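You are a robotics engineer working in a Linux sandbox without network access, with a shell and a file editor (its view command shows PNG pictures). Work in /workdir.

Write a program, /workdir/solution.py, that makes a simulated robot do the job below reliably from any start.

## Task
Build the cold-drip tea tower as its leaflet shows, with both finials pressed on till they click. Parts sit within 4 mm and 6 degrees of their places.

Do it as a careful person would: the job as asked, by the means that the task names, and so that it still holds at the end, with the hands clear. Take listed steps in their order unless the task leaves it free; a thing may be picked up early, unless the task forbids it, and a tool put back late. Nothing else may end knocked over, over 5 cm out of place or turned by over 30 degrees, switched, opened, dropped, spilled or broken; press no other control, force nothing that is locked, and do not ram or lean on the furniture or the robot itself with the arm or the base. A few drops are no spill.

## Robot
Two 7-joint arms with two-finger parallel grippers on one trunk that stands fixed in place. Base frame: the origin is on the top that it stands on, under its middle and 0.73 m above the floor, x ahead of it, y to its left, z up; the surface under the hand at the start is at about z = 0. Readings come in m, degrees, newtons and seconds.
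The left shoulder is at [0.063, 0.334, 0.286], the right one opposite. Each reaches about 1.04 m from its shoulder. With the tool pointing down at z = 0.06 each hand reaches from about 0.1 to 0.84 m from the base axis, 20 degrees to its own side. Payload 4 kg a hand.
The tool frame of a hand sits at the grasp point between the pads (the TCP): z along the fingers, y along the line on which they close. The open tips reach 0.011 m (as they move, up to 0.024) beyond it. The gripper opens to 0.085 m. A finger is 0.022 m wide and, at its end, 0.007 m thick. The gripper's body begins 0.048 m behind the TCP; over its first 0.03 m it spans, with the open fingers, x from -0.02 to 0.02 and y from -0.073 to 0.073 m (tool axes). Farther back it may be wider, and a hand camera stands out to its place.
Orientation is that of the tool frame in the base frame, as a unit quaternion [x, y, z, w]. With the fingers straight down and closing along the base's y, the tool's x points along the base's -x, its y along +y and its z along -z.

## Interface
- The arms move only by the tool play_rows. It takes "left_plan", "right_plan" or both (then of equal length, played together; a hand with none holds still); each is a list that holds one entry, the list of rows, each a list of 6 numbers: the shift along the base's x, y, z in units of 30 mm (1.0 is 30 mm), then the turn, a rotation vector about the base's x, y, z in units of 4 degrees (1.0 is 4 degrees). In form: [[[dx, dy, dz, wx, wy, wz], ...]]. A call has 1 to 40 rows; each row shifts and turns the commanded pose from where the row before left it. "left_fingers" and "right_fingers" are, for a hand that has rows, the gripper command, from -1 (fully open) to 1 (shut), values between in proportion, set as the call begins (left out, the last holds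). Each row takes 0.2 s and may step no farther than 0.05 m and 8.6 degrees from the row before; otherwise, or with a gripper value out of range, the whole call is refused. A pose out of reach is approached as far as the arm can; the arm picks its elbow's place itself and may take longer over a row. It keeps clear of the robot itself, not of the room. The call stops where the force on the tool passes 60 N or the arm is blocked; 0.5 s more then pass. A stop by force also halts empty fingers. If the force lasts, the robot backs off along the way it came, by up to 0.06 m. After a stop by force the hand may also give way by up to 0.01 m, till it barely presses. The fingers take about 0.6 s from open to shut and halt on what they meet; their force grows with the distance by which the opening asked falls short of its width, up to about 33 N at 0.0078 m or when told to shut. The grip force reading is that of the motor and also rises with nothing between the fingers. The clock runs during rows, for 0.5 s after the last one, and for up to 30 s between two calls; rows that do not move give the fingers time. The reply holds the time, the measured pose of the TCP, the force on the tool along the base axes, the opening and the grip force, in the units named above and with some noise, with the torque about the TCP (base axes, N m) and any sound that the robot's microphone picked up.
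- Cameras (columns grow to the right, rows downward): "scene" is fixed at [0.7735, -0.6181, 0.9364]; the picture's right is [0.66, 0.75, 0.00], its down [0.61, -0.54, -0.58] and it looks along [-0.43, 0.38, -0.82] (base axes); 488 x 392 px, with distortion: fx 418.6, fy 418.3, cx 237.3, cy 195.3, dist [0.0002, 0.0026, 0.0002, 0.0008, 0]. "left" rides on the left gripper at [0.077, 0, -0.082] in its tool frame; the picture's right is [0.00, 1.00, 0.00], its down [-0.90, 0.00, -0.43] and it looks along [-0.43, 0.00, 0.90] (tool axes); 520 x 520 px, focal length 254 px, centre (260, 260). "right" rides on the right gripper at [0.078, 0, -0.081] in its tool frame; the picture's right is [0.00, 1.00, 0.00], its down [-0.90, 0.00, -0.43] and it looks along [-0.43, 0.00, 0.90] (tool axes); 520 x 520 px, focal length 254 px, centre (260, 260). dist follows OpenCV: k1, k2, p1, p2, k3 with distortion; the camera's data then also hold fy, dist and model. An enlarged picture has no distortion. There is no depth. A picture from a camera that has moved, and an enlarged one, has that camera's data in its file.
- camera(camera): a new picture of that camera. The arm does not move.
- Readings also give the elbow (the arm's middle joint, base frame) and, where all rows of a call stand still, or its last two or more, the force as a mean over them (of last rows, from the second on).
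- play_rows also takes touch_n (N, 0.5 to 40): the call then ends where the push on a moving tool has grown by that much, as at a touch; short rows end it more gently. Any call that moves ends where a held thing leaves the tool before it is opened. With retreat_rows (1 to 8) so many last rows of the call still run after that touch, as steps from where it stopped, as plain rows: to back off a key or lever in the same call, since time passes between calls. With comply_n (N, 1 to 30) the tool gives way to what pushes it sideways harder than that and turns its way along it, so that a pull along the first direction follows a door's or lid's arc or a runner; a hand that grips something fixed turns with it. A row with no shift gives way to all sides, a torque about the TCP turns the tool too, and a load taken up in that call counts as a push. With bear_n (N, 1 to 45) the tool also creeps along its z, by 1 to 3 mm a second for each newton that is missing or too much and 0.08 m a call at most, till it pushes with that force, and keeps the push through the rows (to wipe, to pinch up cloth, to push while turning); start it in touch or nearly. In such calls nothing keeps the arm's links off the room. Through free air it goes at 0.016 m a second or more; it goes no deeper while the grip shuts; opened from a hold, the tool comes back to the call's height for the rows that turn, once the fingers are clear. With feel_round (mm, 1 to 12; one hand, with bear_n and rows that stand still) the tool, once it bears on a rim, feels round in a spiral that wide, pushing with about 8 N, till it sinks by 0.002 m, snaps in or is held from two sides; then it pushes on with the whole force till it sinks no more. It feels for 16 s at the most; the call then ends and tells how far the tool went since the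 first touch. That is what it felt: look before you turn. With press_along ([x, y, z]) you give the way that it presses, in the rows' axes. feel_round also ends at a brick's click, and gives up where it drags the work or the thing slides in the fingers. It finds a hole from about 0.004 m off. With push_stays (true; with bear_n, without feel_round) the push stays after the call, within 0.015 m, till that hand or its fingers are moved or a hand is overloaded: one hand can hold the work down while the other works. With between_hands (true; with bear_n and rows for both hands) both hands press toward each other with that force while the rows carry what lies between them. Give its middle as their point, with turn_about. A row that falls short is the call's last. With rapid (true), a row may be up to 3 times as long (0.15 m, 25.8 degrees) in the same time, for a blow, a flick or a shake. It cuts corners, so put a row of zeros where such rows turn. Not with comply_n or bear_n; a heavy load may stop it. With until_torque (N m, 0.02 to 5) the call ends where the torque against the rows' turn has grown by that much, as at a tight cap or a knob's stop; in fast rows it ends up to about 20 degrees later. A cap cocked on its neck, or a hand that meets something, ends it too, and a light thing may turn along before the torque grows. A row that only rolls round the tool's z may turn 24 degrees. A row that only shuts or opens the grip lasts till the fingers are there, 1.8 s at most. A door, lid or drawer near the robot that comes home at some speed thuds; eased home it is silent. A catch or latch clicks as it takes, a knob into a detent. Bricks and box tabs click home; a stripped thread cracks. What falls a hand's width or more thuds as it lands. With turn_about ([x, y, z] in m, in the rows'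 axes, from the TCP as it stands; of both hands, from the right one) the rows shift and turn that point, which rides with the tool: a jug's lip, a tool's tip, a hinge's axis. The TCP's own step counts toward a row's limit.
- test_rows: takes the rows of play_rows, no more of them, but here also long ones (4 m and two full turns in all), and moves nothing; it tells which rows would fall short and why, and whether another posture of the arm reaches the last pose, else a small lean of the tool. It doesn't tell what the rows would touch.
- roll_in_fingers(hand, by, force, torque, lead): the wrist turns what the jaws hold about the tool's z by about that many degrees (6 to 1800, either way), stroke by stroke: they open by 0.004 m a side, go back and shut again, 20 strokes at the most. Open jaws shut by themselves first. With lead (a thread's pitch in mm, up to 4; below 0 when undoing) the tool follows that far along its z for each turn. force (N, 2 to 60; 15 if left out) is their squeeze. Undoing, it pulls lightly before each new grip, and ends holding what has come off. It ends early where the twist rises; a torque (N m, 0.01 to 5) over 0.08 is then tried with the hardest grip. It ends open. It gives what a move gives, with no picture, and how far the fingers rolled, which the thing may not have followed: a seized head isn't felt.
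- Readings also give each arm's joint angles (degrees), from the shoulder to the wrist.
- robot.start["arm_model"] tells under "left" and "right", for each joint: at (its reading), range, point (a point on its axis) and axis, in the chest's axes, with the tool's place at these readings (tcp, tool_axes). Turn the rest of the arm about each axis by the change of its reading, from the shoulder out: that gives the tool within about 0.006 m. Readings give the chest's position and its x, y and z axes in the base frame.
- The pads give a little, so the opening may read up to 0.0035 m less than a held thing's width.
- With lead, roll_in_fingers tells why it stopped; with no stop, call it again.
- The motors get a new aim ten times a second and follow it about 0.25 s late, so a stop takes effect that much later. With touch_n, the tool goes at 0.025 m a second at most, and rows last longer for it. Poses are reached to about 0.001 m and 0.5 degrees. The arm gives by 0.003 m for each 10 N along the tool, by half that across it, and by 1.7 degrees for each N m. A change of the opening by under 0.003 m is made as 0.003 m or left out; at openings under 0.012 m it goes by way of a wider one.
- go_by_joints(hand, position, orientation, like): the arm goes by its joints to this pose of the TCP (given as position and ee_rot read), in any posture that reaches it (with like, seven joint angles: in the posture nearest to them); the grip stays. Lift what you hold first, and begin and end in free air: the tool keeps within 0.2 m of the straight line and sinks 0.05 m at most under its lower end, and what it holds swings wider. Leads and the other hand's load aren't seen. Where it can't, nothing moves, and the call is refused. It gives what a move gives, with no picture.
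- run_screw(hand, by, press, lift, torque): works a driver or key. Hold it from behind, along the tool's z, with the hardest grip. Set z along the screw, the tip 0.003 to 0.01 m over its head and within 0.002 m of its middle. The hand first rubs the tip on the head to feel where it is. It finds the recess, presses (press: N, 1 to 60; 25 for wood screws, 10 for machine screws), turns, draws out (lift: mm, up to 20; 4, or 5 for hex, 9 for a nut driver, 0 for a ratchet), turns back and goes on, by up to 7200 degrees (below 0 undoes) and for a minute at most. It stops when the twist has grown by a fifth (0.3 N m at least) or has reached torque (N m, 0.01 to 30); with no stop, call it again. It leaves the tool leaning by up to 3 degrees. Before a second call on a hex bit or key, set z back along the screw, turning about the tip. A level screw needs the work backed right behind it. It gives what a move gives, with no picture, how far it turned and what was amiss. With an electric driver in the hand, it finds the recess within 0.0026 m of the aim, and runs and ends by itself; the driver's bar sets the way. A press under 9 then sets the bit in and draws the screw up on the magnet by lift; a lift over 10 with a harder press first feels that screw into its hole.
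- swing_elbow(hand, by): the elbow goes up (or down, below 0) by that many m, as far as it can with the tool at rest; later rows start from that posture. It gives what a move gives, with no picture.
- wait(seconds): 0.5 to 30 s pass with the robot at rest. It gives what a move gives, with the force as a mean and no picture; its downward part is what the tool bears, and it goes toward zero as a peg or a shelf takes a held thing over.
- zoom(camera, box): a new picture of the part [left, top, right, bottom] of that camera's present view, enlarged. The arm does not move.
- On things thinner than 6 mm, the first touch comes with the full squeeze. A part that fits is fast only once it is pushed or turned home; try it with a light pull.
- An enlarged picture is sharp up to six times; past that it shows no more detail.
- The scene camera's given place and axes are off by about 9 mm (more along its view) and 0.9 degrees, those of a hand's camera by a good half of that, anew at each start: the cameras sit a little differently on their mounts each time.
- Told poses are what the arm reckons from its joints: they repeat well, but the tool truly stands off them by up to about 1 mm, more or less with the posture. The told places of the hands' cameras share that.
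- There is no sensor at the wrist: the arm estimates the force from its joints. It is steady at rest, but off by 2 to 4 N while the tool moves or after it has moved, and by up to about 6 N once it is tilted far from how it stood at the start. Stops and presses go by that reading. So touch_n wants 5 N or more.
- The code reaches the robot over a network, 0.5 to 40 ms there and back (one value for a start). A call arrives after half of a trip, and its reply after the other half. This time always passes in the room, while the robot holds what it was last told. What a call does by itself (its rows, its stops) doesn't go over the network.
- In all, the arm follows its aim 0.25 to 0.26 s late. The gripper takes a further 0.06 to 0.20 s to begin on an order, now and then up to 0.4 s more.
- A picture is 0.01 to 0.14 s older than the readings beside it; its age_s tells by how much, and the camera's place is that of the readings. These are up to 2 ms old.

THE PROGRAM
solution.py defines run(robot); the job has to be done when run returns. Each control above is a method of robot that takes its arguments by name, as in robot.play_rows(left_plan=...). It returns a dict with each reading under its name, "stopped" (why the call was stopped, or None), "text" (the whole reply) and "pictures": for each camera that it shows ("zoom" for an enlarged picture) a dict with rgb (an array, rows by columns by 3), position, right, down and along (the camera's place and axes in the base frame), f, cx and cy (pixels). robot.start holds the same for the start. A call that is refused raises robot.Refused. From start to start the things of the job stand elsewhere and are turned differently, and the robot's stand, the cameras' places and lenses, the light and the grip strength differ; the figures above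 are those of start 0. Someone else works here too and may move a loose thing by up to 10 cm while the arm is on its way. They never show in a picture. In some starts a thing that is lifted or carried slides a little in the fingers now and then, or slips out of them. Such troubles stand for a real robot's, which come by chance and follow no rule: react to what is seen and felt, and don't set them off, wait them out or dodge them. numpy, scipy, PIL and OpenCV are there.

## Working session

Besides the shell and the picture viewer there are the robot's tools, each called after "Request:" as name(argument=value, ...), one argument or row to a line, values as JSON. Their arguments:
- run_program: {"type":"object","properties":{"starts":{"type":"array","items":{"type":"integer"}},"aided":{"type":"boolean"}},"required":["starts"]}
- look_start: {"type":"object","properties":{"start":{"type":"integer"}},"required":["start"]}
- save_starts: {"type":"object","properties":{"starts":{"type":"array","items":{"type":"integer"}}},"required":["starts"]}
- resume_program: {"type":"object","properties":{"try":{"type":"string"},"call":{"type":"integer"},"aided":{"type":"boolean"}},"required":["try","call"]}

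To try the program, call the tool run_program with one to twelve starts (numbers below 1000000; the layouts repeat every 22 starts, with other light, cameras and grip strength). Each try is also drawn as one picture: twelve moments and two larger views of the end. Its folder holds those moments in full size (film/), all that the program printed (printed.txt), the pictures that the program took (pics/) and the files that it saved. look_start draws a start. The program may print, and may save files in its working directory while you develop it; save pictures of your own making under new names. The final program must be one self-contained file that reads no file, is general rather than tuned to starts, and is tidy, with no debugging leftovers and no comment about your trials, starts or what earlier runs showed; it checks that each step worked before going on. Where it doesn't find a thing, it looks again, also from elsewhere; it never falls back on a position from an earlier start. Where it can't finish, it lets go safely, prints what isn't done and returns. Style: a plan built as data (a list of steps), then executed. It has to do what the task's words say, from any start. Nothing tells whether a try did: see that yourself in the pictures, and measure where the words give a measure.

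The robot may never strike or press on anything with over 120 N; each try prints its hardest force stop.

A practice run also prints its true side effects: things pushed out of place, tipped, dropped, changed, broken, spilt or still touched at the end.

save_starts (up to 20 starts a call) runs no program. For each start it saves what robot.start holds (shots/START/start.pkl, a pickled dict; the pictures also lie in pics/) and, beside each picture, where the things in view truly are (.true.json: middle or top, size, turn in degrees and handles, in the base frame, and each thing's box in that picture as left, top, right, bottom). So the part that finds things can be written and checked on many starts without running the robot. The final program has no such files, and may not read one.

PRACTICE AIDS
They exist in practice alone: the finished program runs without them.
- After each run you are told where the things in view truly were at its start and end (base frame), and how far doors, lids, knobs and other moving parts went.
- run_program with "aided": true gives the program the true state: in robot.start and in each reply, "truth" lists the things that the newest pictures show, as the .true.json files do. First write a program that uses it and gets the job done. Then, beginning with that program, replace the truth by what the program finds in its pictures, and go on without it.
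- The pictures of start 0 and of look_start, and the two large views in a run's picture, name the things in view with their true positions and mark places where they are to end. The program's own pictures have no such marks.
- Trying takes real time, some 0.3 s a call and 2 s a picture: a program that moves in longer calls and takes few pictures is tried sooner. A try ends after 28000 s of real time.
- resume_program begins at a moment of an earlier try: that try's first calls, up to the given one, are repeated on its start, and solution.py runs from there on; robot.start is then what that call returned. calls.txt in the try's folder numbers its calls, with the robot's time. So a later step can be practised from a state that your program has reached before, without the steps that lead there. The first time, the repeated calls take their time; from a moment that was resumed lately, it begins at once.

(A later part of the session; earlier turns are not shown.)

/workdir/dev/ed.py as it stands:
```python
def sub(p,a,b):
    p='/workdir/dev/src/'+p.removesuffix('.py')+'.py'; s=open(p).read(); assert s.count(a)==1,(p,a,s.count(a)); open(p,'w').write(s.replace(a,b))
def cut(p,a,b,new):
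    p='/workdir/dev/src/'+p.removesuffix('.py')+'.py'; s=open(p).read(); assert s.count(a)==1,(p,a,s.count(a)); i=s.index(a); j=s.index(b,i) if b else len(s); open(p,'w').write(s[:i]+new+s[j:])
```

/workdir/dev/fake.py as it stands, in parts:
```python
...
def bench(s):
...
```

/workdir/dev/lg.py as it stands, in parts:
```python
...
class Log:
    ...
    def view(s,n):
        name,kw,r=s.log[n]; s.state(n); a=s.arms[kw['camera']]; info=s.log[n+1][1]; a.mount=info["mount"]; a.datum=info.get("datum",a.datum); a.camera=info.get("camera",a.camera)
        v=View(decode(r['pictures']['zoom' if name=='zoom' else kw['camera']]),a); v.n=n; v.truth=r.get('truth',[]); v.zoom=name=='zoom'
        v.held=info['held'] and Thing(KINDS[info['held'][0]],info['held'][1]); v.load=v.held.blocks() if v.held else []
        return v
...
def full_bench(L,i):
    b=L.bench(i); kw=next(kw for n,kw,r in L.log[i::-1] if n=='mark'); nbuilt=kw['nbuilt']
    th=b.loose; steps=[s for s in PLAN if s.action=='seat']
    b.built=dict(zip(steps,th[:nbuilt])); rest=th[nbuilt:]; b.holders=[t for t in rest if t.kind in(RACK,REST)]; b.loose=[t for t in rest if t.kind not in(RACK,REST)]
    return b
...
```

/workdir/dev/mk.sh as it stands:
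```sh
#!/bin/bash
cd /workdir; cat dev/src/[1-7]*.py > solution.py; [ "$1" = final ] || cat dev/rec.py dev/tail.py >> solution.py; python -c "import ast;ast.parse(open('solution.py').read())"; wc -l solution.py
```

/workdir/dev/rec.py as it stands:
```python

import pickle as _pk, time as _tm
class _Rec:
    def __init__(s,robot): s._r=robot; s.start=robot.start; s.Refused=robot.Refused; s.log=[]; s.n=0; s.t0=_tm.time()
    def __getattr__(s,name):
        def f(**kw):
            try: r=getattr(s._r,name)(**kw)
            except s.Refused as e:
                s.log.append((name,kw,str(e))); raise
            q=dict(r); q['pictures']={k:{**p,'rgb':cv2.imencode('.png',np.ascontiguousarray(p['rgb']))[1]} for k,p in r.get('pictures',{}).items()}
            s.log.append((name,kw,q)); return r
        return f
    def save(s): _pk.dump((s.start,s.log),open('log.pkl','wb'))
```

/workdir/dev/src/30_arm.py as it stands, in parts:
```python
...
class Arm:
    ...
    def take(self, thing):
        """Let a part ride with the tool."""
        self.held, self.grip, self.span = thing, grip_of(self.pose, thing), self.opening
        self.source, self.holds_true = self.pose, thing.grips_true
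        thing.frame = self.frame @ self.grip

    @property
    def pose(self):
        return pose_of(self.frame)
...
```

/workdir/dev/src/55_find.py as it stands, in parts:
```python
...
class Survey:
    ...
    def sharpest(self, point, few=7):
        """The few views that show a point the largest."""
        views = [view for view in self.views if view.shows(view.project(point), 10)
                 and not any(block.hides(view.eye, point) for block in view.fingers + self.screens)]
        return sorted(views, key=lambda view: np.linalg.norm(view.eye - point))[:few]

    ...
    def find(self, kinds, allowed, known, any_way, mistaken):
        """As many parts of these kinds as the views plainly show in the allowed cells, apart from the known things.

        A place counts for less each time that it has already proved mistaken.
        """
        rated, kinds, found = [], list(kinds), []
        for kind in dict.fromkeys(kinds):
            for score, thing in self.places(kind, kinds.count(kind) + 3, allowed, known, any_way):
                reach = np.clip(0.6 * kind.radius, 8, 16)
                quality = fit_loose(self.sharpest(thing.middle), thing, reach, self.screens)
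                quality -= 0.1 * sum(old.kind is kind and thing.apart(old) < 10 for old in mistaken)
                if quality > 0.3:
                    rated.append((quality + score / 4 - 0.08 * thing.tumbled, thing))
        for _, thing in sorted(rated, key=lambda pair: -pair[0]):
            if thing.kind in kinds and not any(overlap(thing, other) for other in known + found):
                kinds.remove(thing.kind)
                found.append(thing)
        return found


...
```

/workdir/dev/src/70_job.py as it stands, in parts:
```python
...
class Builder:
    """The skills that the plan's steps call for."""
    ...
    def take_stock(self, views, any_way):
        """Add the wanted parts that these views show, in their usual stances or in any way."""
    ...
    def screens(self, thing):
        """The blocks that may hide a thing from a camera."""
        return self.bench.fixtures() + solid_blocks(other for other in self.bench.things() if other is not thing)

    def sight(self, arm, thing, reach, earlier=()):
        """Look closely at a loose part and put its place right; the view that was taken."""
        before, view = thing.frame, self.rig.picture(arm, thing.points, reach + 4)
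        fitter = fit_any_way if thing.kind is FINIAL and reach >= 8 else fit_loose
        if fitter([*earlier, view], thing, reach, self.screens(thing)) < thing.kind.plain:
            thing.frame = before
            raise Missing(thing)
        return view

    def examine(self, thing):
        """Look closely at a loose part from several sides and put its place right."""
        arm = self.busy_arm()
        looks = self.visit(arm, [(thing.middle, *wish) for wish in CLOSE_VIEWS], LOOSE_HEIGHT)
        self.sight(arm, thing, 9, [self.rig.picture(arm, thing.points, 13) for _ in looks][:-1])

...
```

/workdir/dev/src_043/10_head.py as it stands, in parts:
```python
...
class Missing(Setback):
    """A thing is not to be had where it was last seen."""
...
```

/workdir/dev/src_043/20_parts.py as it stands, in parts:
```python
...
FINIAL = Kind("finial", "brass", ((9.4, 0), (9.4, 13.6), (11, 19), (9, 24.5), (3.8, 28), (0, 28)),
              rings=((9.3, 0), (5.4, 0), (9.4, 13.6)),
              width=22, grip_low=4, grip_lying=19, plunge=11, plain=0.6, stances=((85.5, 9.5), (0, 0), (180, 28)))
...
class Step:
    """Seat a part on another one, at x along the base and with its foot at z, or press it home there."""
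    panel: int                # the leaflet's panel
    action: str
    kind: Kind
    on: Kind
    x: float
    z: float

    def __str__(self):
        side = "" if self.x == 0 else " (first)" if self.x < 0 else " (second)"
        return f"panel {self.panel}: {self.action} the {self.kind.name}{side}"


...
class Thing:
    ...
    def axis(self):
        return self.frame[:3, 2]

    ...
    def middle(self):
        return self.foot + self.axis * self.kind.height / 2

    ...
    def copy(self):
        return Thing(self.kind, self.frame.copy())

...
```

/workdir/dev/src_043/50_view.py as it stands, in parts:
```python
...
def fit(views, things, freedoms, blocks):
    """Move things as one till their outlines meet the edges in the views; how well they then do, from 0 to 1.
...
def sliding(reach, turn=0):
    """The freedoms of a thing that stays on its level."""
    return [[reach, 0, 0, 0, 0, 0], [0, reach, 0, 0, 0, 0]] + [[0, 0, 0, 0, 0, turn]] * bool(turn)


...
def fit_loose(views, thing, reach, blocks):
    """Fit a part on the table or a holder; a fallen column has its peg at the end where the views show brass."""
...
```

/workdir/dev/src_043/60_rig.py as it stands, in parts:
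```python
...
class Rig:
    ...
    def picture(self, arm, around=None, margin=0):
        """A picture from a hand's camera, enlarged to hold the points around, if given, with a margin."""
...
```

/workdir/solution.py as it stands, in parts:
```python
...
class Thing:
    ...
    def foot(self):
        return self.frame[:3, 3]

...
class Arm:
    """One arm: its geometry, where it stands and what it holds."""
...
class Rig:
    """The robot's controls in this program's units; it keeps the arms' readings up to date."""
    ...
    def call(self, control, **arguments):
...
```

View /workdir/dev/a.png

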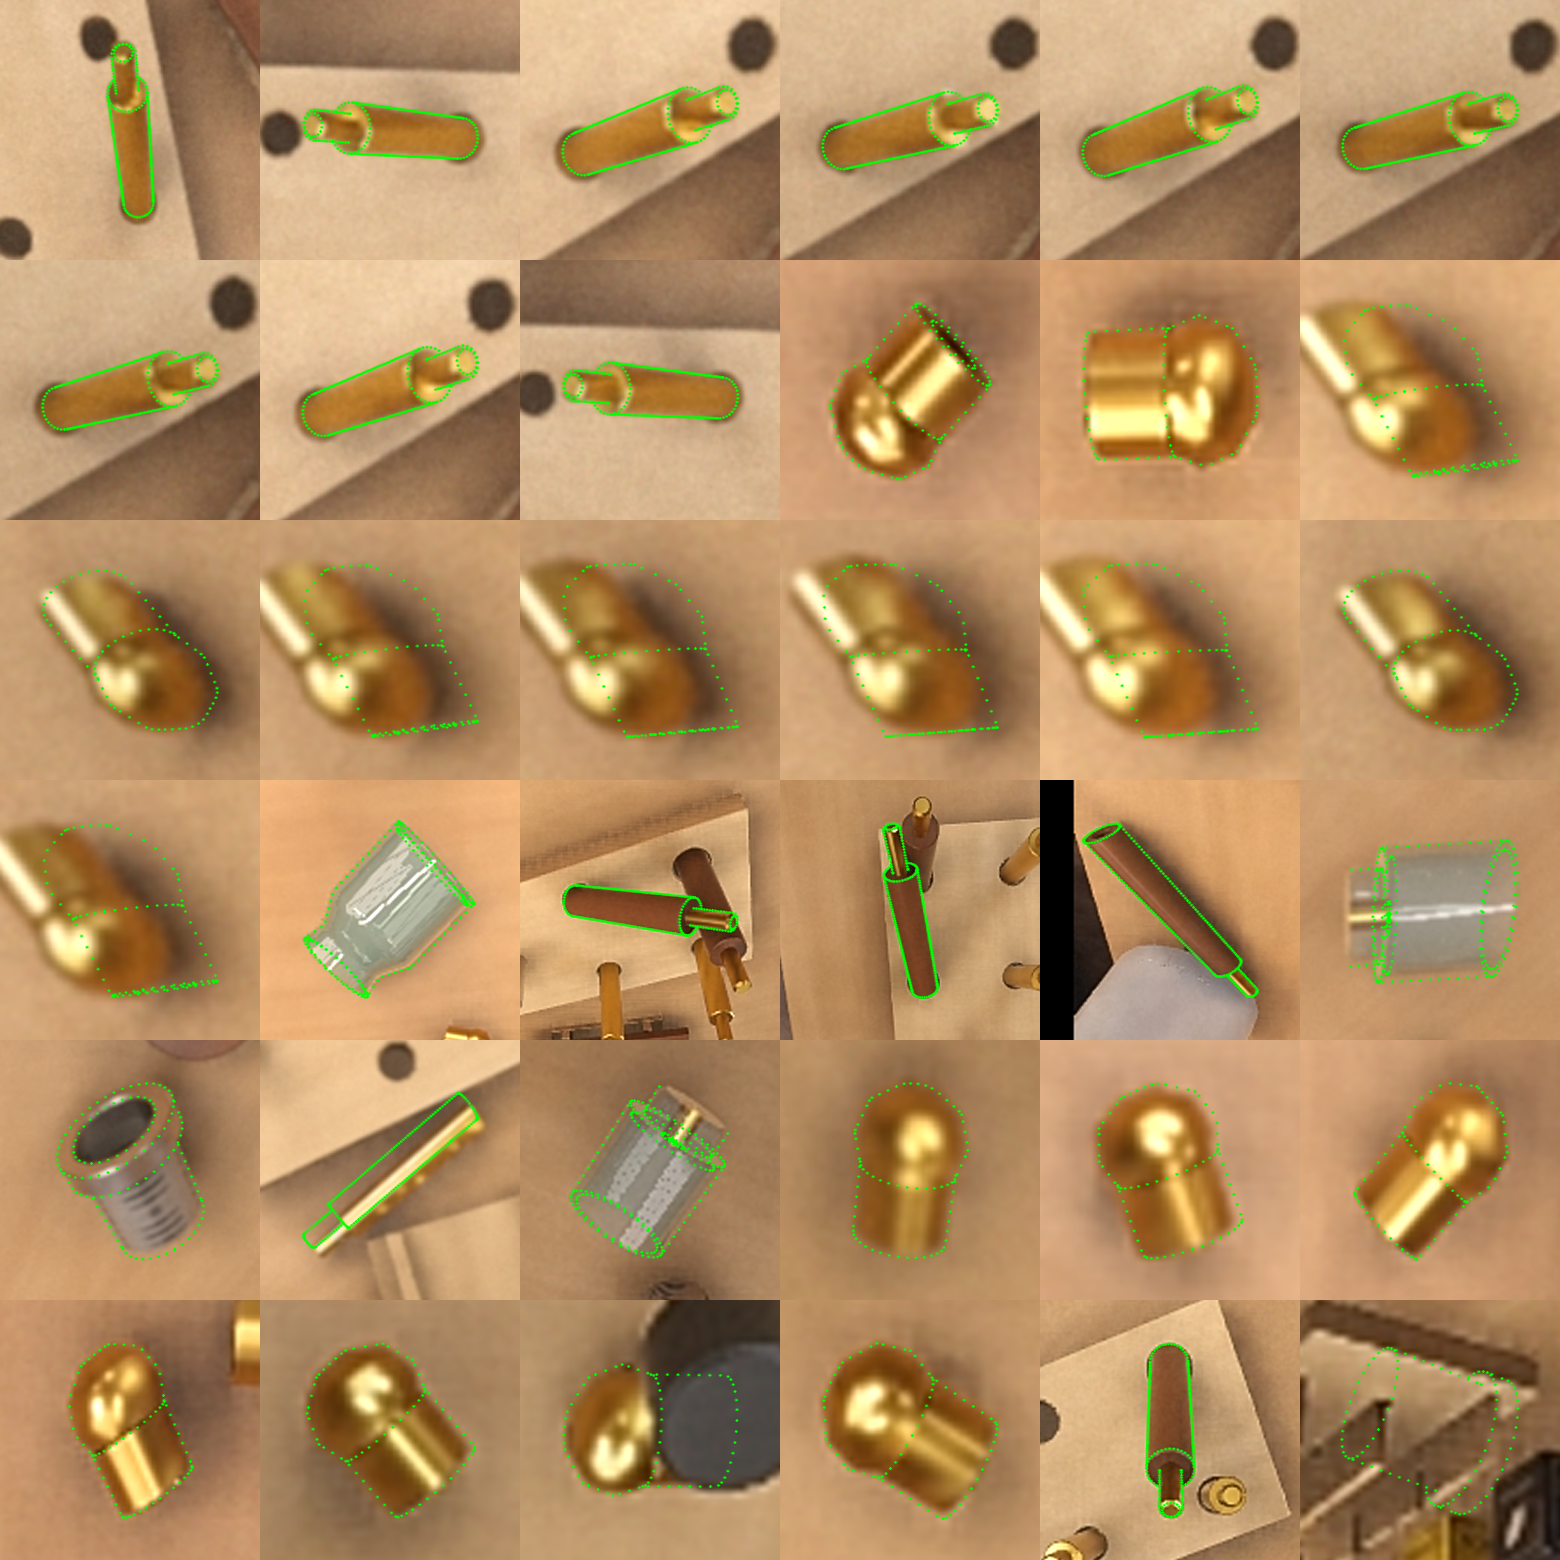

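```bash
cd /workdir/dev; cat > e6.py <<'EOF'
from ed import *
sub('20_parts','''    kind: Kind
    frame: np.ndarray

''','''    kind: Kind
    frame: np.ndarray
    views: tuple = ()         # of a tumbled rod, whose height no single view can tell

''')
sub('30_arm','''        thing.frame = self.frame @ self.grip

    @property
    def pose''','''        thing.frame, thing.views = self.frame @ self.grip, ()

    @property
    def pose''')
sub('55_find','''                quality = fit_loose(self.sharpest(thing.middle), thing, reach, self.screens)
''','''                views = self.sharpest(thing.middle)
                quality = fit_loose(views, thing, reach, self.screens)
                thing.views = tuple(views[:4]) if thing.tumbled else ()
''')
cut('70_job','''        before, view = thing.frame, self.rig.picture(arm, thing.points, reach + 4)''','''    def examine(''','''        before, blocks = thing.frame, self.screens(thing)
        views = [*earlier, self.rig.picture(arm, thing.points, reach + 4)]
        fitter = fit_any_way if thing.kind is FINIAL and reach >= 8 else fit_loose
        quality = fitter([*thing.views, *views], thing, reach, blocks)
        if thing.views:
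            quality = fit(views, [thing.copy()], sliding(1), blocks)
        if quality < thing.kind.plain:
            thing.frame = before
            raise Missing(thing)
        return views[-1]

''')
EOF
python e6.py; cat > t74.py <<'EOF'
from lg import *
L=Log('044_start285'); b=full_bench(L,0); vs=[L.view(n) for n in [kw['n'] for n,kw,r in L.log[:34] if n=='view']]
B=Builder.__new__(Builder); B.bench=b; B.rig=type('R',(),dict(arms=b.arms))
B.take_stock(vs,True); th=b.loose[-1]; print(th.middle,th.axis,len(th.views))
for n in (39,48,60,87,96,105,117,189,198,207,219,247,256,266,271):
    v=L.view(n); B.rig.picture=lambda *a: v; old=th.points; t=time.time()
    try: B.sight(None,th,9)
    except Missing: print('missing')
    print(n,th.middle.round(1),th.axis.round(2),'moved %.1f'%np.linalg.norm(th.points-old,axis=1).max(),'%.1fs'%(time.time()-t))
EOF
python t74.py; python - <<'EOF'
import re
A=[l.split() for l in open('/workdir/dev/base38a.txt')]; B=[l.split() for l in open('/workdir/dev/new38a.txt')]
print(len(A),len(B))
for a,b in zip(A,B):
    sa,sb=(' '.join(x[:-1] if x[-1].endswith('s') else x) for x in (a,b))
    if sa!=sb: print(sa,'\n    ',sb)
EOF
```

```text
[387.99 224.36  21.  ] [-0.9  -0.27  0.33] 4
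39 [388.8 224.5  20. ] [-0.92 -0.27  0.29] moved 3.4 0.8s
48 [387.3 224.8  20.5] [-0.89 -0.28  0.36] moved 4.4 1.5s
60 [388.  224.7  19.7] [-0.91 -0.27  0.31] moved 3.6 0.9s
87 [388.1 224.4  20.8] [-0.91 -0.27  0.31] moved 1.2 0.8s
96 [388.1 224.3  21.1] [-0.91 -0.27  0.31] moved 0.7 0.7s
105 [388.3 224.1  21.3] [-0.91 -0.27  0.31] moved 0.4 0.7s
117 [388.1 224.8  19.4] [-0.91 -0.27  0.3 ] moved 2.6 1.0s
189 [388.2 224.3  21.1] [-0.91 -0.27  0.31] moved 2.1 1.5s
198 [388.8 224.5  19.9] [-0.92 -0.27  0.28] moved 2.6 1.0s
207 [388.4 224.5  20.3] [-0.92 -0.27  0.3 ] moved 1.3 1.6s
219 [388.3 224.8  19.3] [-0.92 -0.27  0.29] moved 1.3 1.7s
247 [388.3 224.3  20.9] [-0.91 -0.27  0.31] moved 2.4 1.5s
256 [387.5 224.8  20.1] [-0.9  -0.28  0.34] moved 3.4 0.7s
266 [387.5 224.8  20. ] [-0.89 -0.28  0.35] moved 0.3 0.9s
271 [388.  224.4  20.5] [-0.91 -0.27  0.31] moved 3.0 0.9s
142 123
_start39 565 brass column tilt 34 | q 0.70 [ 2.3 3.3 -3.5] lean 32 T 
     _start39 565 brass column tilt 34 | q 0.70 [ 2. 3.4 -3.8] lean 33 T
_start39 611 brass column tilt 34 | q 0.69 [ 1. 3.6 -6.2] lean 34 T 
     _start39 611 brass column tilt 34 | q 0.69 [ 1. 3.7 -6.3] lean 34 T
_start39 656 brass column tilt 34 | q 0.75 [ 2. 3.4 -6.3] lean 33 T 
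     _start39 656 brass column tilt 34 | q 0.75 [ 1.7 3.5 -6.7] lean 34 T
_start39 676 brass column tilt 34 | q 0.72 [ 2.3 3.4 -3.9] lean 33 T 
     _start39 676 brass column tilt 34 | q 0.72 [ 2.3 3.4 -3.8] lean 33 T
_start39 723 brass column tilt 34 | q 0.72 [ 1.3 3.7 -6.6] lean 34 T 
     _start39 723 brass column tilt 34 | q 0.72 [ 1.4 3.7 -6.4] lean 33 T
_start24 335 walnut column tilt 49 | q 0.59 [ 0.8 2.6 -1.8] lean 49 T 
     _start24 335 walnut column tilt 49 | q 0.59 [ 0.8 2.7 -1.9] lean 49 T
_start26 863 brass column tilt 10 | q 0.63 [-1.1 0.3 -1. ] lean 10 T 
     _start26 863 brass column tilt 10 | q 0.63 [-1. 0.3 -1.1] lean 10 T
_start46 352 walnut column tilt 0 | q 0.29 [-502. 256.3 -34. ] lean 46 T 
     _start46 352 ['walnut column'] NOT FOUND
_start46 404 walnut column tilt 0 | q 0.36 [-430.3 267.3 51.3] lean 72 T 
     _start46 404 ['walnut column'] NOT FOUND
_start53 365 walnut column tilt 38 | q 0.74 [ 0.6 0.6 -0.4] lean 38 T 
     _start53 365 walnut column tilt 38 | q 0.74 [ 0.5 0.6 -0.3] lean 38 T
_start55 609 walnut column tilt 90 | q 0.66 [ 0.1 -0.3 -1.6] lean 90 T 
     _start55 609 walnut column tilt 90 | q 0.66 [ 0.1 -0.3 -1.7] lean 90 T
_start55 1082 brass column tilt 27 | q 0.65 [ 0.2 -0.1 -1.9] lean 27 T 
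     _start55 1082 brass column tilt 27 | q 0.65 [ 0.1 -0.1 -1.8] lean 27 T
_start55 1251 brass column tilt 90 | q 0.00 [-4.9 -0.3 -0. ] lean 90 
     _start55 1251 brass column tilt 90 | q 0.35 [7.8 1.7 9.5] lean 80 T
_start55 1349 brass column tilt 90 | q 0.00 [-4.4 -4.7 0. ] lean 90 
     _start55 1349 brass column tilt 90 | q 0.37 [ 7.5 -1.2 5.7] lean 84 T
_start55 1447 brass column tilt 90 | q 0.50 [ 0.7 -0.2 0.3] lean 90 T 
     _start55 1447 brass column tilt 90 | q 0.34 [6.6 5.3 0. ] lean 90
_start55 1496 brass column tilt 90 | q 0.56 [ 0.6 -0.4 1.2] lean 89 T 
     _start55 1496 brass column tilt 90 | q 0.57 [ 0.6 -0.4 1.1] lean 89 T
_start55 1545 brass column tilt 90 | q 0.61 [ 0.3 -0.8 0.7] lean 89 T 
     _start55 1545 brass column tilt 90 | q 0.46 [ 6.7 -2.3 0. ] lean 90
_start55 1593 brass column tilt 90 | q 0.48 [-4.7 -0. 0. ] lean 90 
     _start55 1593 brass column tilt 90 | q 0.54 [ 0.9 -0.4 0.5] lean 89 T
_start55 1642 brass column tilt 90 | q 0.65 [ 1. -0.3 0.1] lean 90 
     _start55 1642 brass column tilt 90 | q 0.52 [-0.1 -2.4 1.3] lean 89 T
```

```bash
cd /workdir/dev; cat > drop3_tail.py <<'EOF'

# ---- dev only: let parts fall on their way, at most once a step
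ATTEMPTS = 8
_take0, _play0, _DROPPED, _CH = Arm.take, Rig.play, [], {}
_pick0 = Builder.pick
def _pick(self, arm, thing, grasp):
    ok = _pick0(self, arm, thing, grasp); n = len(self.bench.built); arm.drop_in = None
    rng = _CH.setdefault('rng', np.random.default_rng(int(abs(self.bench.base.foot[0]) * 1000)))
    if ok and n not in _DROPPED and rng.uniform() < (0.35 if thing.kind is FINIAL else 0.55):
        _DROPPED.append(n); arm.drop_in = int(rng.integers(1, 11))
    elif ok and thing.kind is not FINIAL: _DROPPED.append(n)
    return ok
Builder.pick = _pick
def _play(self, arm, poses, opening=None, **options):
    k = getattr(arm, 'drop_in', None)
    if k is None or not arm.held or options:
        arm.drop_in = None
        return _play0(self, arm, poses, opening, **options)
    arm.drop_in = None; k = min(k, len(poses) - 3)
    if k < 1: return _play0(self, arm, poses, opening, **options)
    reply = _play0(self, arm, poses[:k], opening)
    if reply['stopped']: return reply
    print('dropped', arm.held.kind.name, arm.held.middle.round())
    _play0(self, arm, poses[k:k + 2], min(arm.opening + 8, 85))
    return _play0(self, arm, [arm.pose], 0) and self.call('wait', seconds=1)
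Rig.play = _play
EOF
./mk.sh; cat drop3_tail.py >> ../solution.py; cat fk.sh; tail -30 tail.py; awk 'length>120' src/*.py
```

```text
2252 solution.py
#!/bin/bash
# fk.sh from to
export OMP_NUM_THREADS=1 OPENBLAS_NUM_THREADS=1; cd /workdir/dev
timeout ${T:-570} python fake.py $(seq $1 2 $2) > o1.txt 2>&1 &  timeout ${T:-570} python fake.py $(seq $(($1+1)) 2 $2) > o2.txt 2>&1; wait
cat o1.txt o2.txt | uniq | sed "s/panel 6: seat the//; s/'fin://g; s/'//g" | cut -c1-150 | awk '/^[0-9]+ ok/{n++; if(p)print; p=0; next}{print; p=($0 !~ /^[0-9]+ LEFT/)}END{print n" ok"}'
        b=[t.frame.copy() for t in things]; q=f0(views,things,freedoms,blocks)
        fr=sys._getframe(1)
        while fr.f_code.co_name in('fit_any_way','fit_loose','fit_resting','fit_best','fit_tower','<listcomp>'): fr=fr.f_back
        who=fr.f_code.co_name
        if who!='find': _R.log.append(('fit',dict(who=who,q=q,kinds=[t.kind.name for t in things],before=b,after=[t.frame.copy() for t in things],freedoms=np.array(freedoms,float),views=[v.n for v in views],blocks=[(x.frame,x.half,x.round) for x in blocks]),None))
        return q
import sys,traceback
def run(robot):
    global _R
    _R=_Rec(robot); _wrap_fit()
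    p0=Rig.picture
    def picture(s,arm,around=None,margin=0):
        v=p0(s,arm,around,margin); v.n=len(_R.log)-1
        _R.log.append(('view',dict(n=v.n,mount=arm.mount.copy(),datum=arm.datum.copy(),camera=arm.camera.copy(),held=arm.held and (arm.held.kind.name,arm.held.frame.copy())),None)); return v
    Rig.picture=picture
    def mark(name):
        m=getattr(Builder,name)
        def w(s,*a,**k):
            b=s.bench
            _R.log.append(('mark',dict(name=name,arg=str(a[0]) if a and isinstance(a[0],(Step,Exception)) else '',things=[(t.kind.name,t.frame.copy()) for t in b.things()],nbuilt=len(b.built),held=[(x.name,x.held.kind.name,x.held.frame.copy()) for x in b.arms if x.held],edge=b.edge,leaflet=b.leaflet and b.leaflet.frame,mounts={x.name:x.mount.copy() for x in b.arms}),None))
            try: return m(s,*a,**k)
            except Setback as e:
                if name in('seat','press','get_ready','recover'): _R.log.append(('setback',dict(text=str(e),where=[f'{f.name}' for f in traceback.extract_tb(e.__traceback__) if f.name!='w']),None))
                raise
        setattr(Builder,name,w)
    for n in ('get_ready','seat','press','recover','pick','line_up','let_go','shift','search','put_down','find_tower','stand_back','lower'):
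        if hasattr(Builder,n): mark(n)
    try: _run(_R)
    finally:
        _R.save(); print('t',[r['time'] for _,_,r in _R.log if isinstance(r,dict) and 'time' in r][-1],'real',round(_tm.time()-_R.t0))
```

Request:
run_program(
  starts=[310,312,314,317,321,325],
  aided=true,
)

```text
start 310: the program ran to its end; ended at 640 s after 367 calls; force stops 0; side effects: none; picture: runs/045_start310/film.png
truly, at the start (base frame, m): tower base middle [0.32, 0.11, 0.02], turned 180.0 degrees; drip flask middle [0.158, 0.264, 0.04], turned -155.0 degrees; walnut column middle [0.685, 0.266, 0.067], turned 178.0 degrees; brass column middle [0.683, 0.196, 0.059], turned 178.0 degrees; tower shelf middle [0.574, 0.087, 0.021], turned 169.0 degrees; walnut column middle [0.61, 0.268, 0.067], turned 178.0 degrees; brass column middle [0.608, 0.198, 0.059], turned 178.0 degrees; tower shelf middle [0.556, -0.001, 0.021], turned 169.0 degrees; short brew glass middle [0.174, -0.105, 0.032], turned -96.0 degrees; leaf basket middle [0.407, 0.232, 0.024], turned -144.0 degrees; tall water glass middle [0.279, -0.018, 0.044], turned 8.0 degrees; tank lid middle [0.305, 0.253, 0.009], turned 11.0 degrees; drip needle middle [0.544, 0.235, 0.071], turned 178.0 degrees; tower finial middle [0.1, 0.088, 0.011], turned 165.0 degrees; tower finial middle [0.411, 0.313, 0.011], turned -131.0 degrees; leaflet middle [0.488, -0.249, 0.133], turned -160.0 degrees
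truly, at the end (base frame, m): tower base middle [0.32, 0.11, 0.02], turned 180.0 degrees; drip flask middle [0.321, 0.11, 0.056], turned -140.0 degrees; walnut column middle [0.26, 0.11, 0.083], turned -104.0 degrees; brass column middle [0.683, 0.196, 0.059], turned 178.0 degrees; tower shelf middle [0.574, 0.087, 0.021], turned 169.0 degrees; walnut column middle [0.38, 0.11, 0.083], turned 134.0 degrees; brass column middle [0.608, 0.198, 0.059], turned 178.0 degrees; tower shelf middle [0.32, 0.11, 0.122], turned 180.0 degrees; short brew glass middle [0.128, -0.116, 0.031], turned -76.0 degrees; leaf basket middle [0.407, 0.232, 0.024], turned -144.0 degrees; tall water glass middle [0.279, -0.018, 0.044], turned 8.0 degrees; tank lid middle [0.305, 0.253, 0.009], turned 11.0 degrees; drip needle middle [0.544, 0.235, 0.071], turned 178.0 degrees; tower finial middle [0.1, 0.088, 0.011], turned 165.0 degrees; tower finial middle [0.411, 0.313, 0.011], turned -131.0 degrees; leaflet middle [0.488, -0.249, 0.133], turned -160.0 degrees
dropped walnut column [685. 267. 174.]
panel 2: seat the walnut column (first): the walnut column is not where it was
dropped walnut column [685. 268. 210.]
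panel 2: seat the walnut column (second): the walnut column is not where it was
dropped brew glass [ 175. -104.  179.]
panel 4: seat the brew glass: the brew glass is not where it was
panel 4: seat the brew glass: the brew glass cannot be reached
panel 4: seat the brew glass: the brew glass is not where it was
panel 4: seat the brew glass: the brew glass is not where it was
panel 4: seat the brew glass: the brew glass is not where it was
panel 4: seat the brew glass: the brew glass is not where it was
panel 4: seat the brew glass: the brew glass cannot be reached
panel 4: seat the brew glass: the brew glass cannot be reached
Not done: panel 4: seat the brew glass; panel 4: seat the leaf basket; panel 5: seat the brass column (first); panel 5: seat the brass column (second); panel 6: seat the shelf; panel 6: seat the finial (first); panel 6: press the finial (first); panel 6: seat the finial (second); panel 6: press the finial (second); panel 7: seat the water glass; panel 8: seat the lid; panel 8: seat the drip needle
t 639.7 real 734

start 312: the program ran to its end; ended at 400 s after 194 calls; force stops 0; side effects: none; picture: runs/045_start312/film.png
truly, at the start (base frame, m): tower base middle [0.301, -0.134, 0.02], turned -116.0 degrees; drip flask middle [0.149, 0.077, 0.04], turned 0.0 degrees; walnut column middle [0.651, -0.218, 0.067], turned 130.0 degrees; brass column middle [0.597, -0.263, 0.059], turned 130.0 degrees; tower shelf middle [0.47, -0.271, 0.021], turned 122.0 degrees; walnut column middle [0.602, -0.16, 0.067], turned 130.0 degrees; brass column middle [0.549, -0.206, 0.059], turned 130.0 degrees; tower shelf middle [0.394, -0.319, 0.021], turned 122.0 degrees; leaf basket middle [0.286, 0.071, 0.024], turned 75.0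 degrees; tall water glass middle [0.114, -0.118, 0.044], turned -144.0 degrees; tank lid middle [0.403, 0.038, 0.009], turned -46.0 degrees; drip needle middle [0.533, -0.133, 0.071], turned 130.0 degrees; tower finial middle [0.51, -0.052, 0.011], turned 60.0 degrees; tower finial middle [0.166, 0.169, 0.011], turned 84.0 degrees; leaflet middle [0.317, -0.553, 0.133], turned 126.0 degrees; shelf rest middle [0.432, -0.295, 0.008], turned 122.0 degrees
truly, at the end (base frame, m): tower base middle [0.301, -0.134, 0.02], turned -116.0 degrees; drip flask middle [-0.011, 0.147, 0.029], turned -6.0 degrees; walnut column middle [0.651, -0.218, 0.067], turned 130.0 degrees; brass column middle [0.597, -0.263, 0.059], turned 130.0 degrees; tower shelf middle [0.47, -0.271, 0.021], turned 122.0 degrees; walnut column middle [0.602, -0.16, 0.067], turned 130.0 degrees; brass column middle [0.549, -0.206, 0.059], turned 130.0 degrees; tower shelf middle [0.394, -0.319, 0.021], turned 122.0 degrees; short brew glass middle [0.184, 0.246, 0.032], turned 38.0 degrees; leaf basket middle [0.286, 0.071, 0.024], turned 75.0 degrees; tall water glass middle [0.114, -0.118, 0.044], turned -144.0 degrees; tank lid middle [0.403, 0.038, 0.009], turned -46.0 degrees; drip needle middle [0.533, -0.133, 0.071], turned 130.0 degrees; tower finial middle [0.51, -0.052, 0.011], turned 60.0 degrees; tower finial middle [0.174, 0.17, 0.011], turned 4.0 degrees; leaflet middle [0.317, -0.553, 0.133], turned 126.0 degrees
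panel 2: seat the flask: the flask is not where it was
panel 2: seat the flask: the flask cannot be reached
panel 2: seat the flask: the flask cannot be reached
panel 2: seat the flask: the flask is not where it was
panel 2: seat the flask: the flask is not where it was
panel 2: seat the flask: the flask cannot be reached
panel 2: seat the flask: the flask cannot be reached
panel 2: seat the flask: the flask cannot be reached
Not done: panel 2: seat the flask; panel 2: seat the walnut column (first); panel 2: seat the walnut column (second); panel 3: seat the shelf; panel 4: seat the brew glass; panel 4: seat the leaf basket; panel 5: seat the brass column (first); panel 5: seat the brass column (second); panel 6: seat the shelf; panel 6: seat the finial (first); panel 6: press the finial (first); panel 6: seat the finial (second); panel 6: press the finial (second); panel 7: seat the water glass; panel 8: seat the lid; panel 8: seat the drip needle
t 399.9 real 478

start 314: the program ran to its end; ended at 1400 s after 781 calls; force stops 0; side effects: none; picture: runs/045_start314/film.png
truly, at the start (base frame, m): tower base middle [0.35, 0.115, 0.02], turned -175.0 degrees; drip flask middle [0.109, 0.008, 0.04], turned -106.0 degrees; walnut column middle [0.644, 0.307, 0.067], turned 172.0 degrees; brass column middle [0.634, 0.238, 0.059], turned 172.0 degrees; tower shelf middle [0.56, 0.15, 0.021], turned -169.0 degrees; walnut column middle [0.57, 0.318, 0.067], turned 172.0 degrees; brass column middle [0.559, 0.248, 0.059], turned 172.0 degrees; tower shelf middle [0.577, 0.062, 0.021], turned -169.0 degrees; short brew glass middle [0.195, -0.002, 0.032], turned 37.0 degrees; leaf basket middle [0.105, 0.142, 0.024], turned 172.0 degrees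; tall water glass middle [0.295, -0.041, 0.044], turned -67.0 degrees; tank lid middle [0.111, -0.172, 0.009], turned -114.0 degrees; drip needle middle [0.5, 0.293, 0.071], turned 172.0 degrees; tower finial middle [0.355, 0.305, 0.011], turned -97.0 degrees; tower finial middle [0.184, 0.268, 0.011], turned -12.0 degrees; column rack middle [0.572, 0.282, 0.033], turned 172.0 degrees
truly, at the end (base frame, m): tower base middle [0.35, 0.115, 0.02], turned -175.0 degrees; drip flask middle [0.351, 0.115, 0.056], turned -71.0 degrees; walnut column middle [0.41, 0.12, 0.083], turned -121.0 degrees; brass column middle [0.29, 0.11, 0.18], turned -162.0 degrees; tower shelf middle [0.35, 0.114, 0.217], turned -175.0 degrees; walnut column middle [0.29, 0.11, 0.083], turned -164.0 degrees; brass column middle [0.41, 0.12, 0.18], turned -151.0 degrees; tower shelf middle [0.351, 0.115, 0.122], turned -175.0 degrees; short brew glass middle [0.351, 0.115, 0.145], turned 154.0 degrees; leaf basket middle [0.351, 0.115, 0.163], turned 176.0 degrees; tall water glass middle [0.351, 0.114, 0.252], turned -168.0 degrees; tank lid middle [0.351, 0.113, 0.299], turned -94.0 degrees; drip needle middle [0.352, 0.114, 0.277], turned 132.0 degrees; tower finial middle [0.29, 0.11, 0.236], turned 63.0 degrees; tower finial middle [0.41, 0.12, 0.236], turned 158.0 degrees; leaflet middle [0.452, -0.273, 0.133], turned -172.0 degrees
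dropped walnut column [570. 318. 210.]
panel 2: seat the walnut column (first): the walnut column is not where it was
panel 2: seat the walnut column (second): the walnut column is not where it was
panel 2: seat the walnut column (second): the walnut column is not where it was
dropped walnut column [634. 280. 207.]
panel 2: seat the walnut column (second): the walnut column is not where it was
dropped brew glass [284.  37. 197.]
panel 4: seat the brew glass: the brew glass is not where it was
dropped brass column [634. 238. 131.]
panel 5: seat the brass column (first): the brass column is not where it was
dropped brass column [505. 204. 199.]
panel 5: seat the brass column (second): the brass column is not where it was
dropped shelf [561. 149. 113.]
panel 6: seat the shelf: the shelf is not where it was
dropped finial [231. 277.  60.]
panel 6: seat the finial (second): the finial is not where it was
dropped water glass [296. -50. 118.]
panel 7: seat the water glass: the water glass is not where it was
panel 7: seat the water glass: the water glass cannot be reached
panel 7: seat the water glass: the water glass is not where it was
panel 7: seat the water glass: the water glass is not where it was
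panel 7: seat the water glass: the water glass is not where it was
The tower is built.
t 1400.0 real 1537

start 317: the program ran to its end; ended at 1629 s after 840 calls; force stops 0; side effects: tower flask was dropped, not set down; tower chamber was dropped, not set down; tower rod was dropped, not set down; picture: runs/045_start317/film.png
truly, at the start (base frame, m): tower base middle [0.304, -0.201, 0.02], turned 44.0 degrees; drip flask middle [0.428, 0.011, 0.04], turned -28.0 degrees; walnut column middle [0.669, -0.291, 0.067], turned 114.0 degrees; brass column middle [0.605, -0.32, 0.059], turned 114.0 degrees; tower shelf middle [0.455, -0.374, 0.021], turned 143.0 degrees; walnut column middle [0.638, -0.223, 0.067], turned 114.0 degrees; brass column middle [0.574, -0.251, 0.059], turned 114.0 degrees; tower shelf middle [0.4, -0.445, 0.021], turned 143.0 degrees; leaf basket middle [0.252, 0.025, 0.024], turned -39.0 degrees; tall water glass middle [0.056, -0.206, 0.044], turned -2.0 degrees; tank lid middle [0.141, -0.133, 0.009], turned -133.0 degrees; drip needle middle [0.58, -0.178, 0.071], turned 114.0 degrees; tower finial middle [0.508, -0.126, 0.011], turned -23.0 degrees; tower finial middle [0.219, 0.112, 0.011], turned -175.0 degrees; leaflet middle [0.258, -0.573, 0.133], turned 138.0 degrees; shelf rest middle [0.427, -0.41, 0.008], turned 143.0 degrees
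truly, at the end (base frame, m): tower base middle [0.304, -0.201, 0.02], turned 44.0 degrees; drip flask middle [0.304, -0.202, 0.056], turned 134.0 degrees; walnut column middle [0.262, -0.242, 0.083], turned -158.0 degrees; brass column middle [0.347, -0.16, 0.18], turned 157.0 degrees; tower shelf middle [0.428, -0.309, 0.015], turned 179.0 degrees; walnut column middle [0.347, -0.16, 0.083], turned 130.0 degrees; brass column middle [0.261, -0.242, 0.18], turned -157.0 degrees; tower shelf middle [0.304, -0.2, 0.122], turned -136.0 degrees; short brew glass middle [0.304, -0.201, 0.145], turned -34.0 degrees; leaf basket middle [0.303, -0.201, 0.163], turned 128.0 degrees; tall water glass middle [0.056, -0.206, 0.044], turned -2.0 degrees; tank lid middle [0.141, -0.133, 0.009], turned -133.0 degrees; drip needle middle [0.585, -0.175, 0.071], turned 112.0 degrees; tower finial middle [0.398, 0.001, 0.011], turned 101.0 degrees; tower finial middle [0.219, 0.112, 0.011], turned -175.0 degrees; leaflet middle [0.258, -0.573, 0.133], turned 138.0 degrees
dropped flask [403. -81. 191.]
panel 2: seat the flask: the flask is not where it was
dropped walnut column [ 637. -222.  204.]
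panel 2: seat the walnut column (first): the walnut column is not where it was
dropped shelf [ 424. -324.  169.]
panel 3: seat the shelf: the shelf is not where it was
dropped brew glass [246.  30. 191.]
panel 4: seat the brew glass: the brew glass is not where it was
dropped leaf basket [251.  25. 171.]
panel 4: seat the leaf basket: the leaf basket is not where it was
dropped brass column [ 572. -307.  202.]
panel 5: seat the brass column (first): the brass column is not where it was
panel 5: seat the brass column (second): the brass column is not where it was
dropped brass column [ 468. -192.  210.]
panel 5: seat the brass column (second): the brass column is not where it was
panel 5: seat the brass column (second): the brass column is not where it was
panel 5: seat the brass column (second): the brass column has turned in the fingers
panel 5: seat the brass column (second): the brass column has turned in the fingers
panel 5: seat the brass column (second): the brass column has turned in the fingers
panel 6: seat the shelf: the shelf cannot be reached
panel 6: seat the shelf: the shelf is not where it was
panel 6: seat the shelf: the shelf cannot be reached
panel 6: seat the shelf: the shelf cannot be reached
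panel 6: seat the shelf: the shelf is not where it was
panel 6: seat the shelf: the shelf cannot be reached
panel 6: seat the shelf: the shelf cannot be reached
panel 6: seat the shelf: the shelf is not where it was
Not done: panel 6: seat the shelf; panel 6: seat the finial (first); panel 6: press the finial (first); panel 6: seat the finial (second); panel 6: press the finial (second); panel 7: seat the water glass; panel 8: seat the lid; panel 8: seat the drip needle
t 1629.1 real 1736

start 321: the program ran to its end; ended at 1284 s after 726 calls; force stops 0; side effects: none; picture: runs/045_start321/film.png
truly, at the start (base frame, m): tower base middle [0.38, 0.069, 0.02], turned 6.0 degrees; drip flask middle [0.318, 0.255, 0.04], turned 170.0 degrees; walnut column middle [0.618, 0.29, 0.067], turned 172.0 degrees; brass column middle [0.608, 0.221, 0.059], turned 172.0 degrees; tower shelf middle [0.587, 0.082, 0.021], turned -171.0 degrees; walnut column middle [0.544, 0.301, 0.067], turned 172.0 degrees; brass column middle [0.534, 0.232, 0.059], turned 172.0 degrees; tower shelf middle [0.602, -0.007, 0.021], turned -171.0 degrees; short brew glass middle [-0.069, 0.118, 0.032], turned -124.0 degrees; leaf basket middle [0.213, 0.116, 0.024], turned 175.0 degrees; tall water glass middle [0.231, -0.102, 0.044], turned -77.0 degrees; tank lid middle [0.142, 0.199, 0.009], turned 157.0 degrees; drip needle middle [0.475, 0.276, 0.071], turned 172.0 degrees; tower finial middle [0.152, 0.323, 0.011], turned -164.0 degrees; tower finial middle [0.388, 0.319, 0.011], turned 97.0 degrees; leaflet middle [0.59, -0.191, 0.133], turned -179.0 degrees
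truly, at the end (base frame, m): tower base middle [0.38, 0.07, 0.02], turned 6.0 degrees; drip flask middle [0.381, 0.07, 0.056], turned 136.0 degrees; walnut column middle [0.44, 0.076, 0.083], turned 106.0 degrees; brass column middle [0.321, 0.063, 0.18], turned 161.0 degrees; tower shelf middle [0.381, 0.07, 0.122], turned -174.0 degrees; walnut column middle [0.321, 0.063, 0.083], turned 163.0 degrees; brass column middle [0.44, 0.076, 0.18], turned -167.0 degrees; tower shelf middle [0.381, 0.07, 0.217], turned -173.0 degrees; short brew glass middle [0.381, 0.07, 0.145], turned -148.0 degrees; leaf basket middle [0.381, 0.071, 0.163], turned -58.0 degrees; tall water glass middle [0.381, 0.069, 0.252], turned -41.0 degrees; tank lid middle [0.381, 0.07, 0.299], turned 143.0 degrees; drip needle middle [0.381, 0.07, 0.277], turned -149.0 degrees; tower finial middle [0.321, 0.063, 0.236], turned -19.0 degrees; tower finial middle [0.44, 0.076, 0.236], turned -35.0 degrees; leaflet middle [0.59, -0.191, 0.133], turned -179.0 degrees
dropped flask [338. 189. 112.]
panel 2: seat the flask: the flask is not where it was
panel 2: seat the flask: the flask is not where it was
dropped walnut column [512. 161. 220.]
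panel 2: seat the walnut column (second): the walnut column is not where it was
dropped shelf [569.  -4. 160.]
panel 3: seat the shelf: the shelf is not where it was
dropped leaf basket [268. 111. 203.]
panel 4: seat the leaf basket: the leaf basket is not where it was
dropped brass column [607. 221. 130.]
panel 5: seat the brass column (first): the brass column is not where it was
dropped shelf [537.  -2. 172.]
panel 6: seat the shelf: the shelf is not where it was
panel 6: seat the shelf: the shelf has turned in the fingers
panel 6: seat the shelf: the shelf has turned in the fingers
dropped lid [131. 148. 158.]
panel 8: seat the lid: the lid is not where it was
dropped drip needle [474. 276. 236.]
panel 8: seat the drip needle: the drip needle is not where it was
The tower is built.
t 1283.6 real 1350

start 325: the program ran to its end; ended at 593 s after 334 calls; force stops 0; side effects: none; picture: runs/045_start325/film.png
truly, at the start (base frame, m): tower base middle [0.333, 0.097, 0.02], turned 179.0 degrees; drip flask middle [0.315, -0.065, 0.04], turned 112.0 degrees; walnut column middle [0.651, 0.237, 0.067], turned 177.0 degrees; brass column middle [0.647, 0.167, 0.059], turned 177.0 degrees; tower shelf middle [0.604, 0.065, 0.021], turned -158.0 degrees; walnut column middle [0.576, 0.241, 0.067], turned 177.0 degrees; brass column middle [0.572, 0.171, 0.059], turned 177.0 degrees; tower shelf middle [0.637, -0.019, 0.021], turned -158.0 degrees; short brew glass middle [0.172, 0.097, 0.032], turned 113.0 degrees; leaf basket middle [0.238, 0.229, 0.024], turned -172.0 degrees; tall water glass middle [0.111, -0.003, 0.044], turned 67.0 degrees; tank lid middle [0.109, 0.211, 0.009], turned -100.0 degrees; drip needle middle [0.509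, 0.21, 0.071], turned 177.0 degrees; tower finial middle [0.107, 0.102, 0.011], turned -120.0 degrees; tower finial middle [0.031, 0.138, 0.011], turned 167.0 degrees; leaflet middle [0.425, -0.289, 0.133], turned 171.0 degrees
truly, at the end (base frame, m): tower base middle [0.333, 0.097, 0.02], turned 179.0 degrees; drip flask middle [0.333, 0.096, 0.056], turned 122.0 degrees; walnut column middle [0.393, 0.095, 0.083], turned -137.0 degrees; brass column middle [0.647, 0.167, 0.059], turned 177.0 degrees; tower shelf middle [0.459, 0.053, 0.022], turned -164.0 degrees; walnut column middle [0.274, 0.098, 0.083], turned 131.0 degrees; brass column middle [0.572, 0.171, 0.059], turned 177.0 degrees; tower shelf middle [0.333, 0.096, 0.122], turned 179.0 degrees; short brew glass middle [0.164, 0.106, 0.031], turned 84.0 degrees; leaf basket middle [0.238, 0.229, 0.024], turned -172.0 degrees; tall water glass middle [0.111, -0.003, 0.044], turned 67.0 degrees; tank lid middle [0.109, 0.211, 0.009], turned -100.0 degrees; drip needle middle [0.509, 0.21, 0.071], turned 177.0 degrees; tower finial middle [0.107, 0.102, 0.011], turned -120.0 degrees; tower finial middle [0.031, 0.138, 0.011], turned 167.0 degrees; leaflet middle [0.425, -0.289, 0.133], turned 171.0 degrees
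panel 2: seat the flask: the flask is not where it was
dropped shelf [506.  61. 169.]
panel 3: seat the shelf: the shelf is not where it was
dropped brew glass [200. 106. 219.]
panel 4: seat the brew glass: the brew glass is not where it was
panel 4: seat the brew glass: the brew glass cannot be reached
panel 4: seat the brew glass: the brew glass is not where it was
panel 4: seat the brew glass: the brew glass cannot be reached
panel 4: seat the brew glass: the brew glass is not where it was
panel 4: seat the brew glass: the brew glass cannot be reached
panel 4: seat the brew glass: the brew glass is not where it was
panel 4: seat the brew glass: the brew glass is not where it was
Not done: panel 4: seat the brew glass; panel 4: seat the leaf basket; panel 5: seat the brass column (first); panel 5: seat the brass column (second); panel 6: seat the shelf; panel 6: seat the finial (first); panel 6: press the finial (first); panel 6: seat the finial (second); panel 6: press the finial (second); panel 7: seat the water glass; panel 8: seat the lid; panel 8: seat the drip needle
t 593.1 real 688
```

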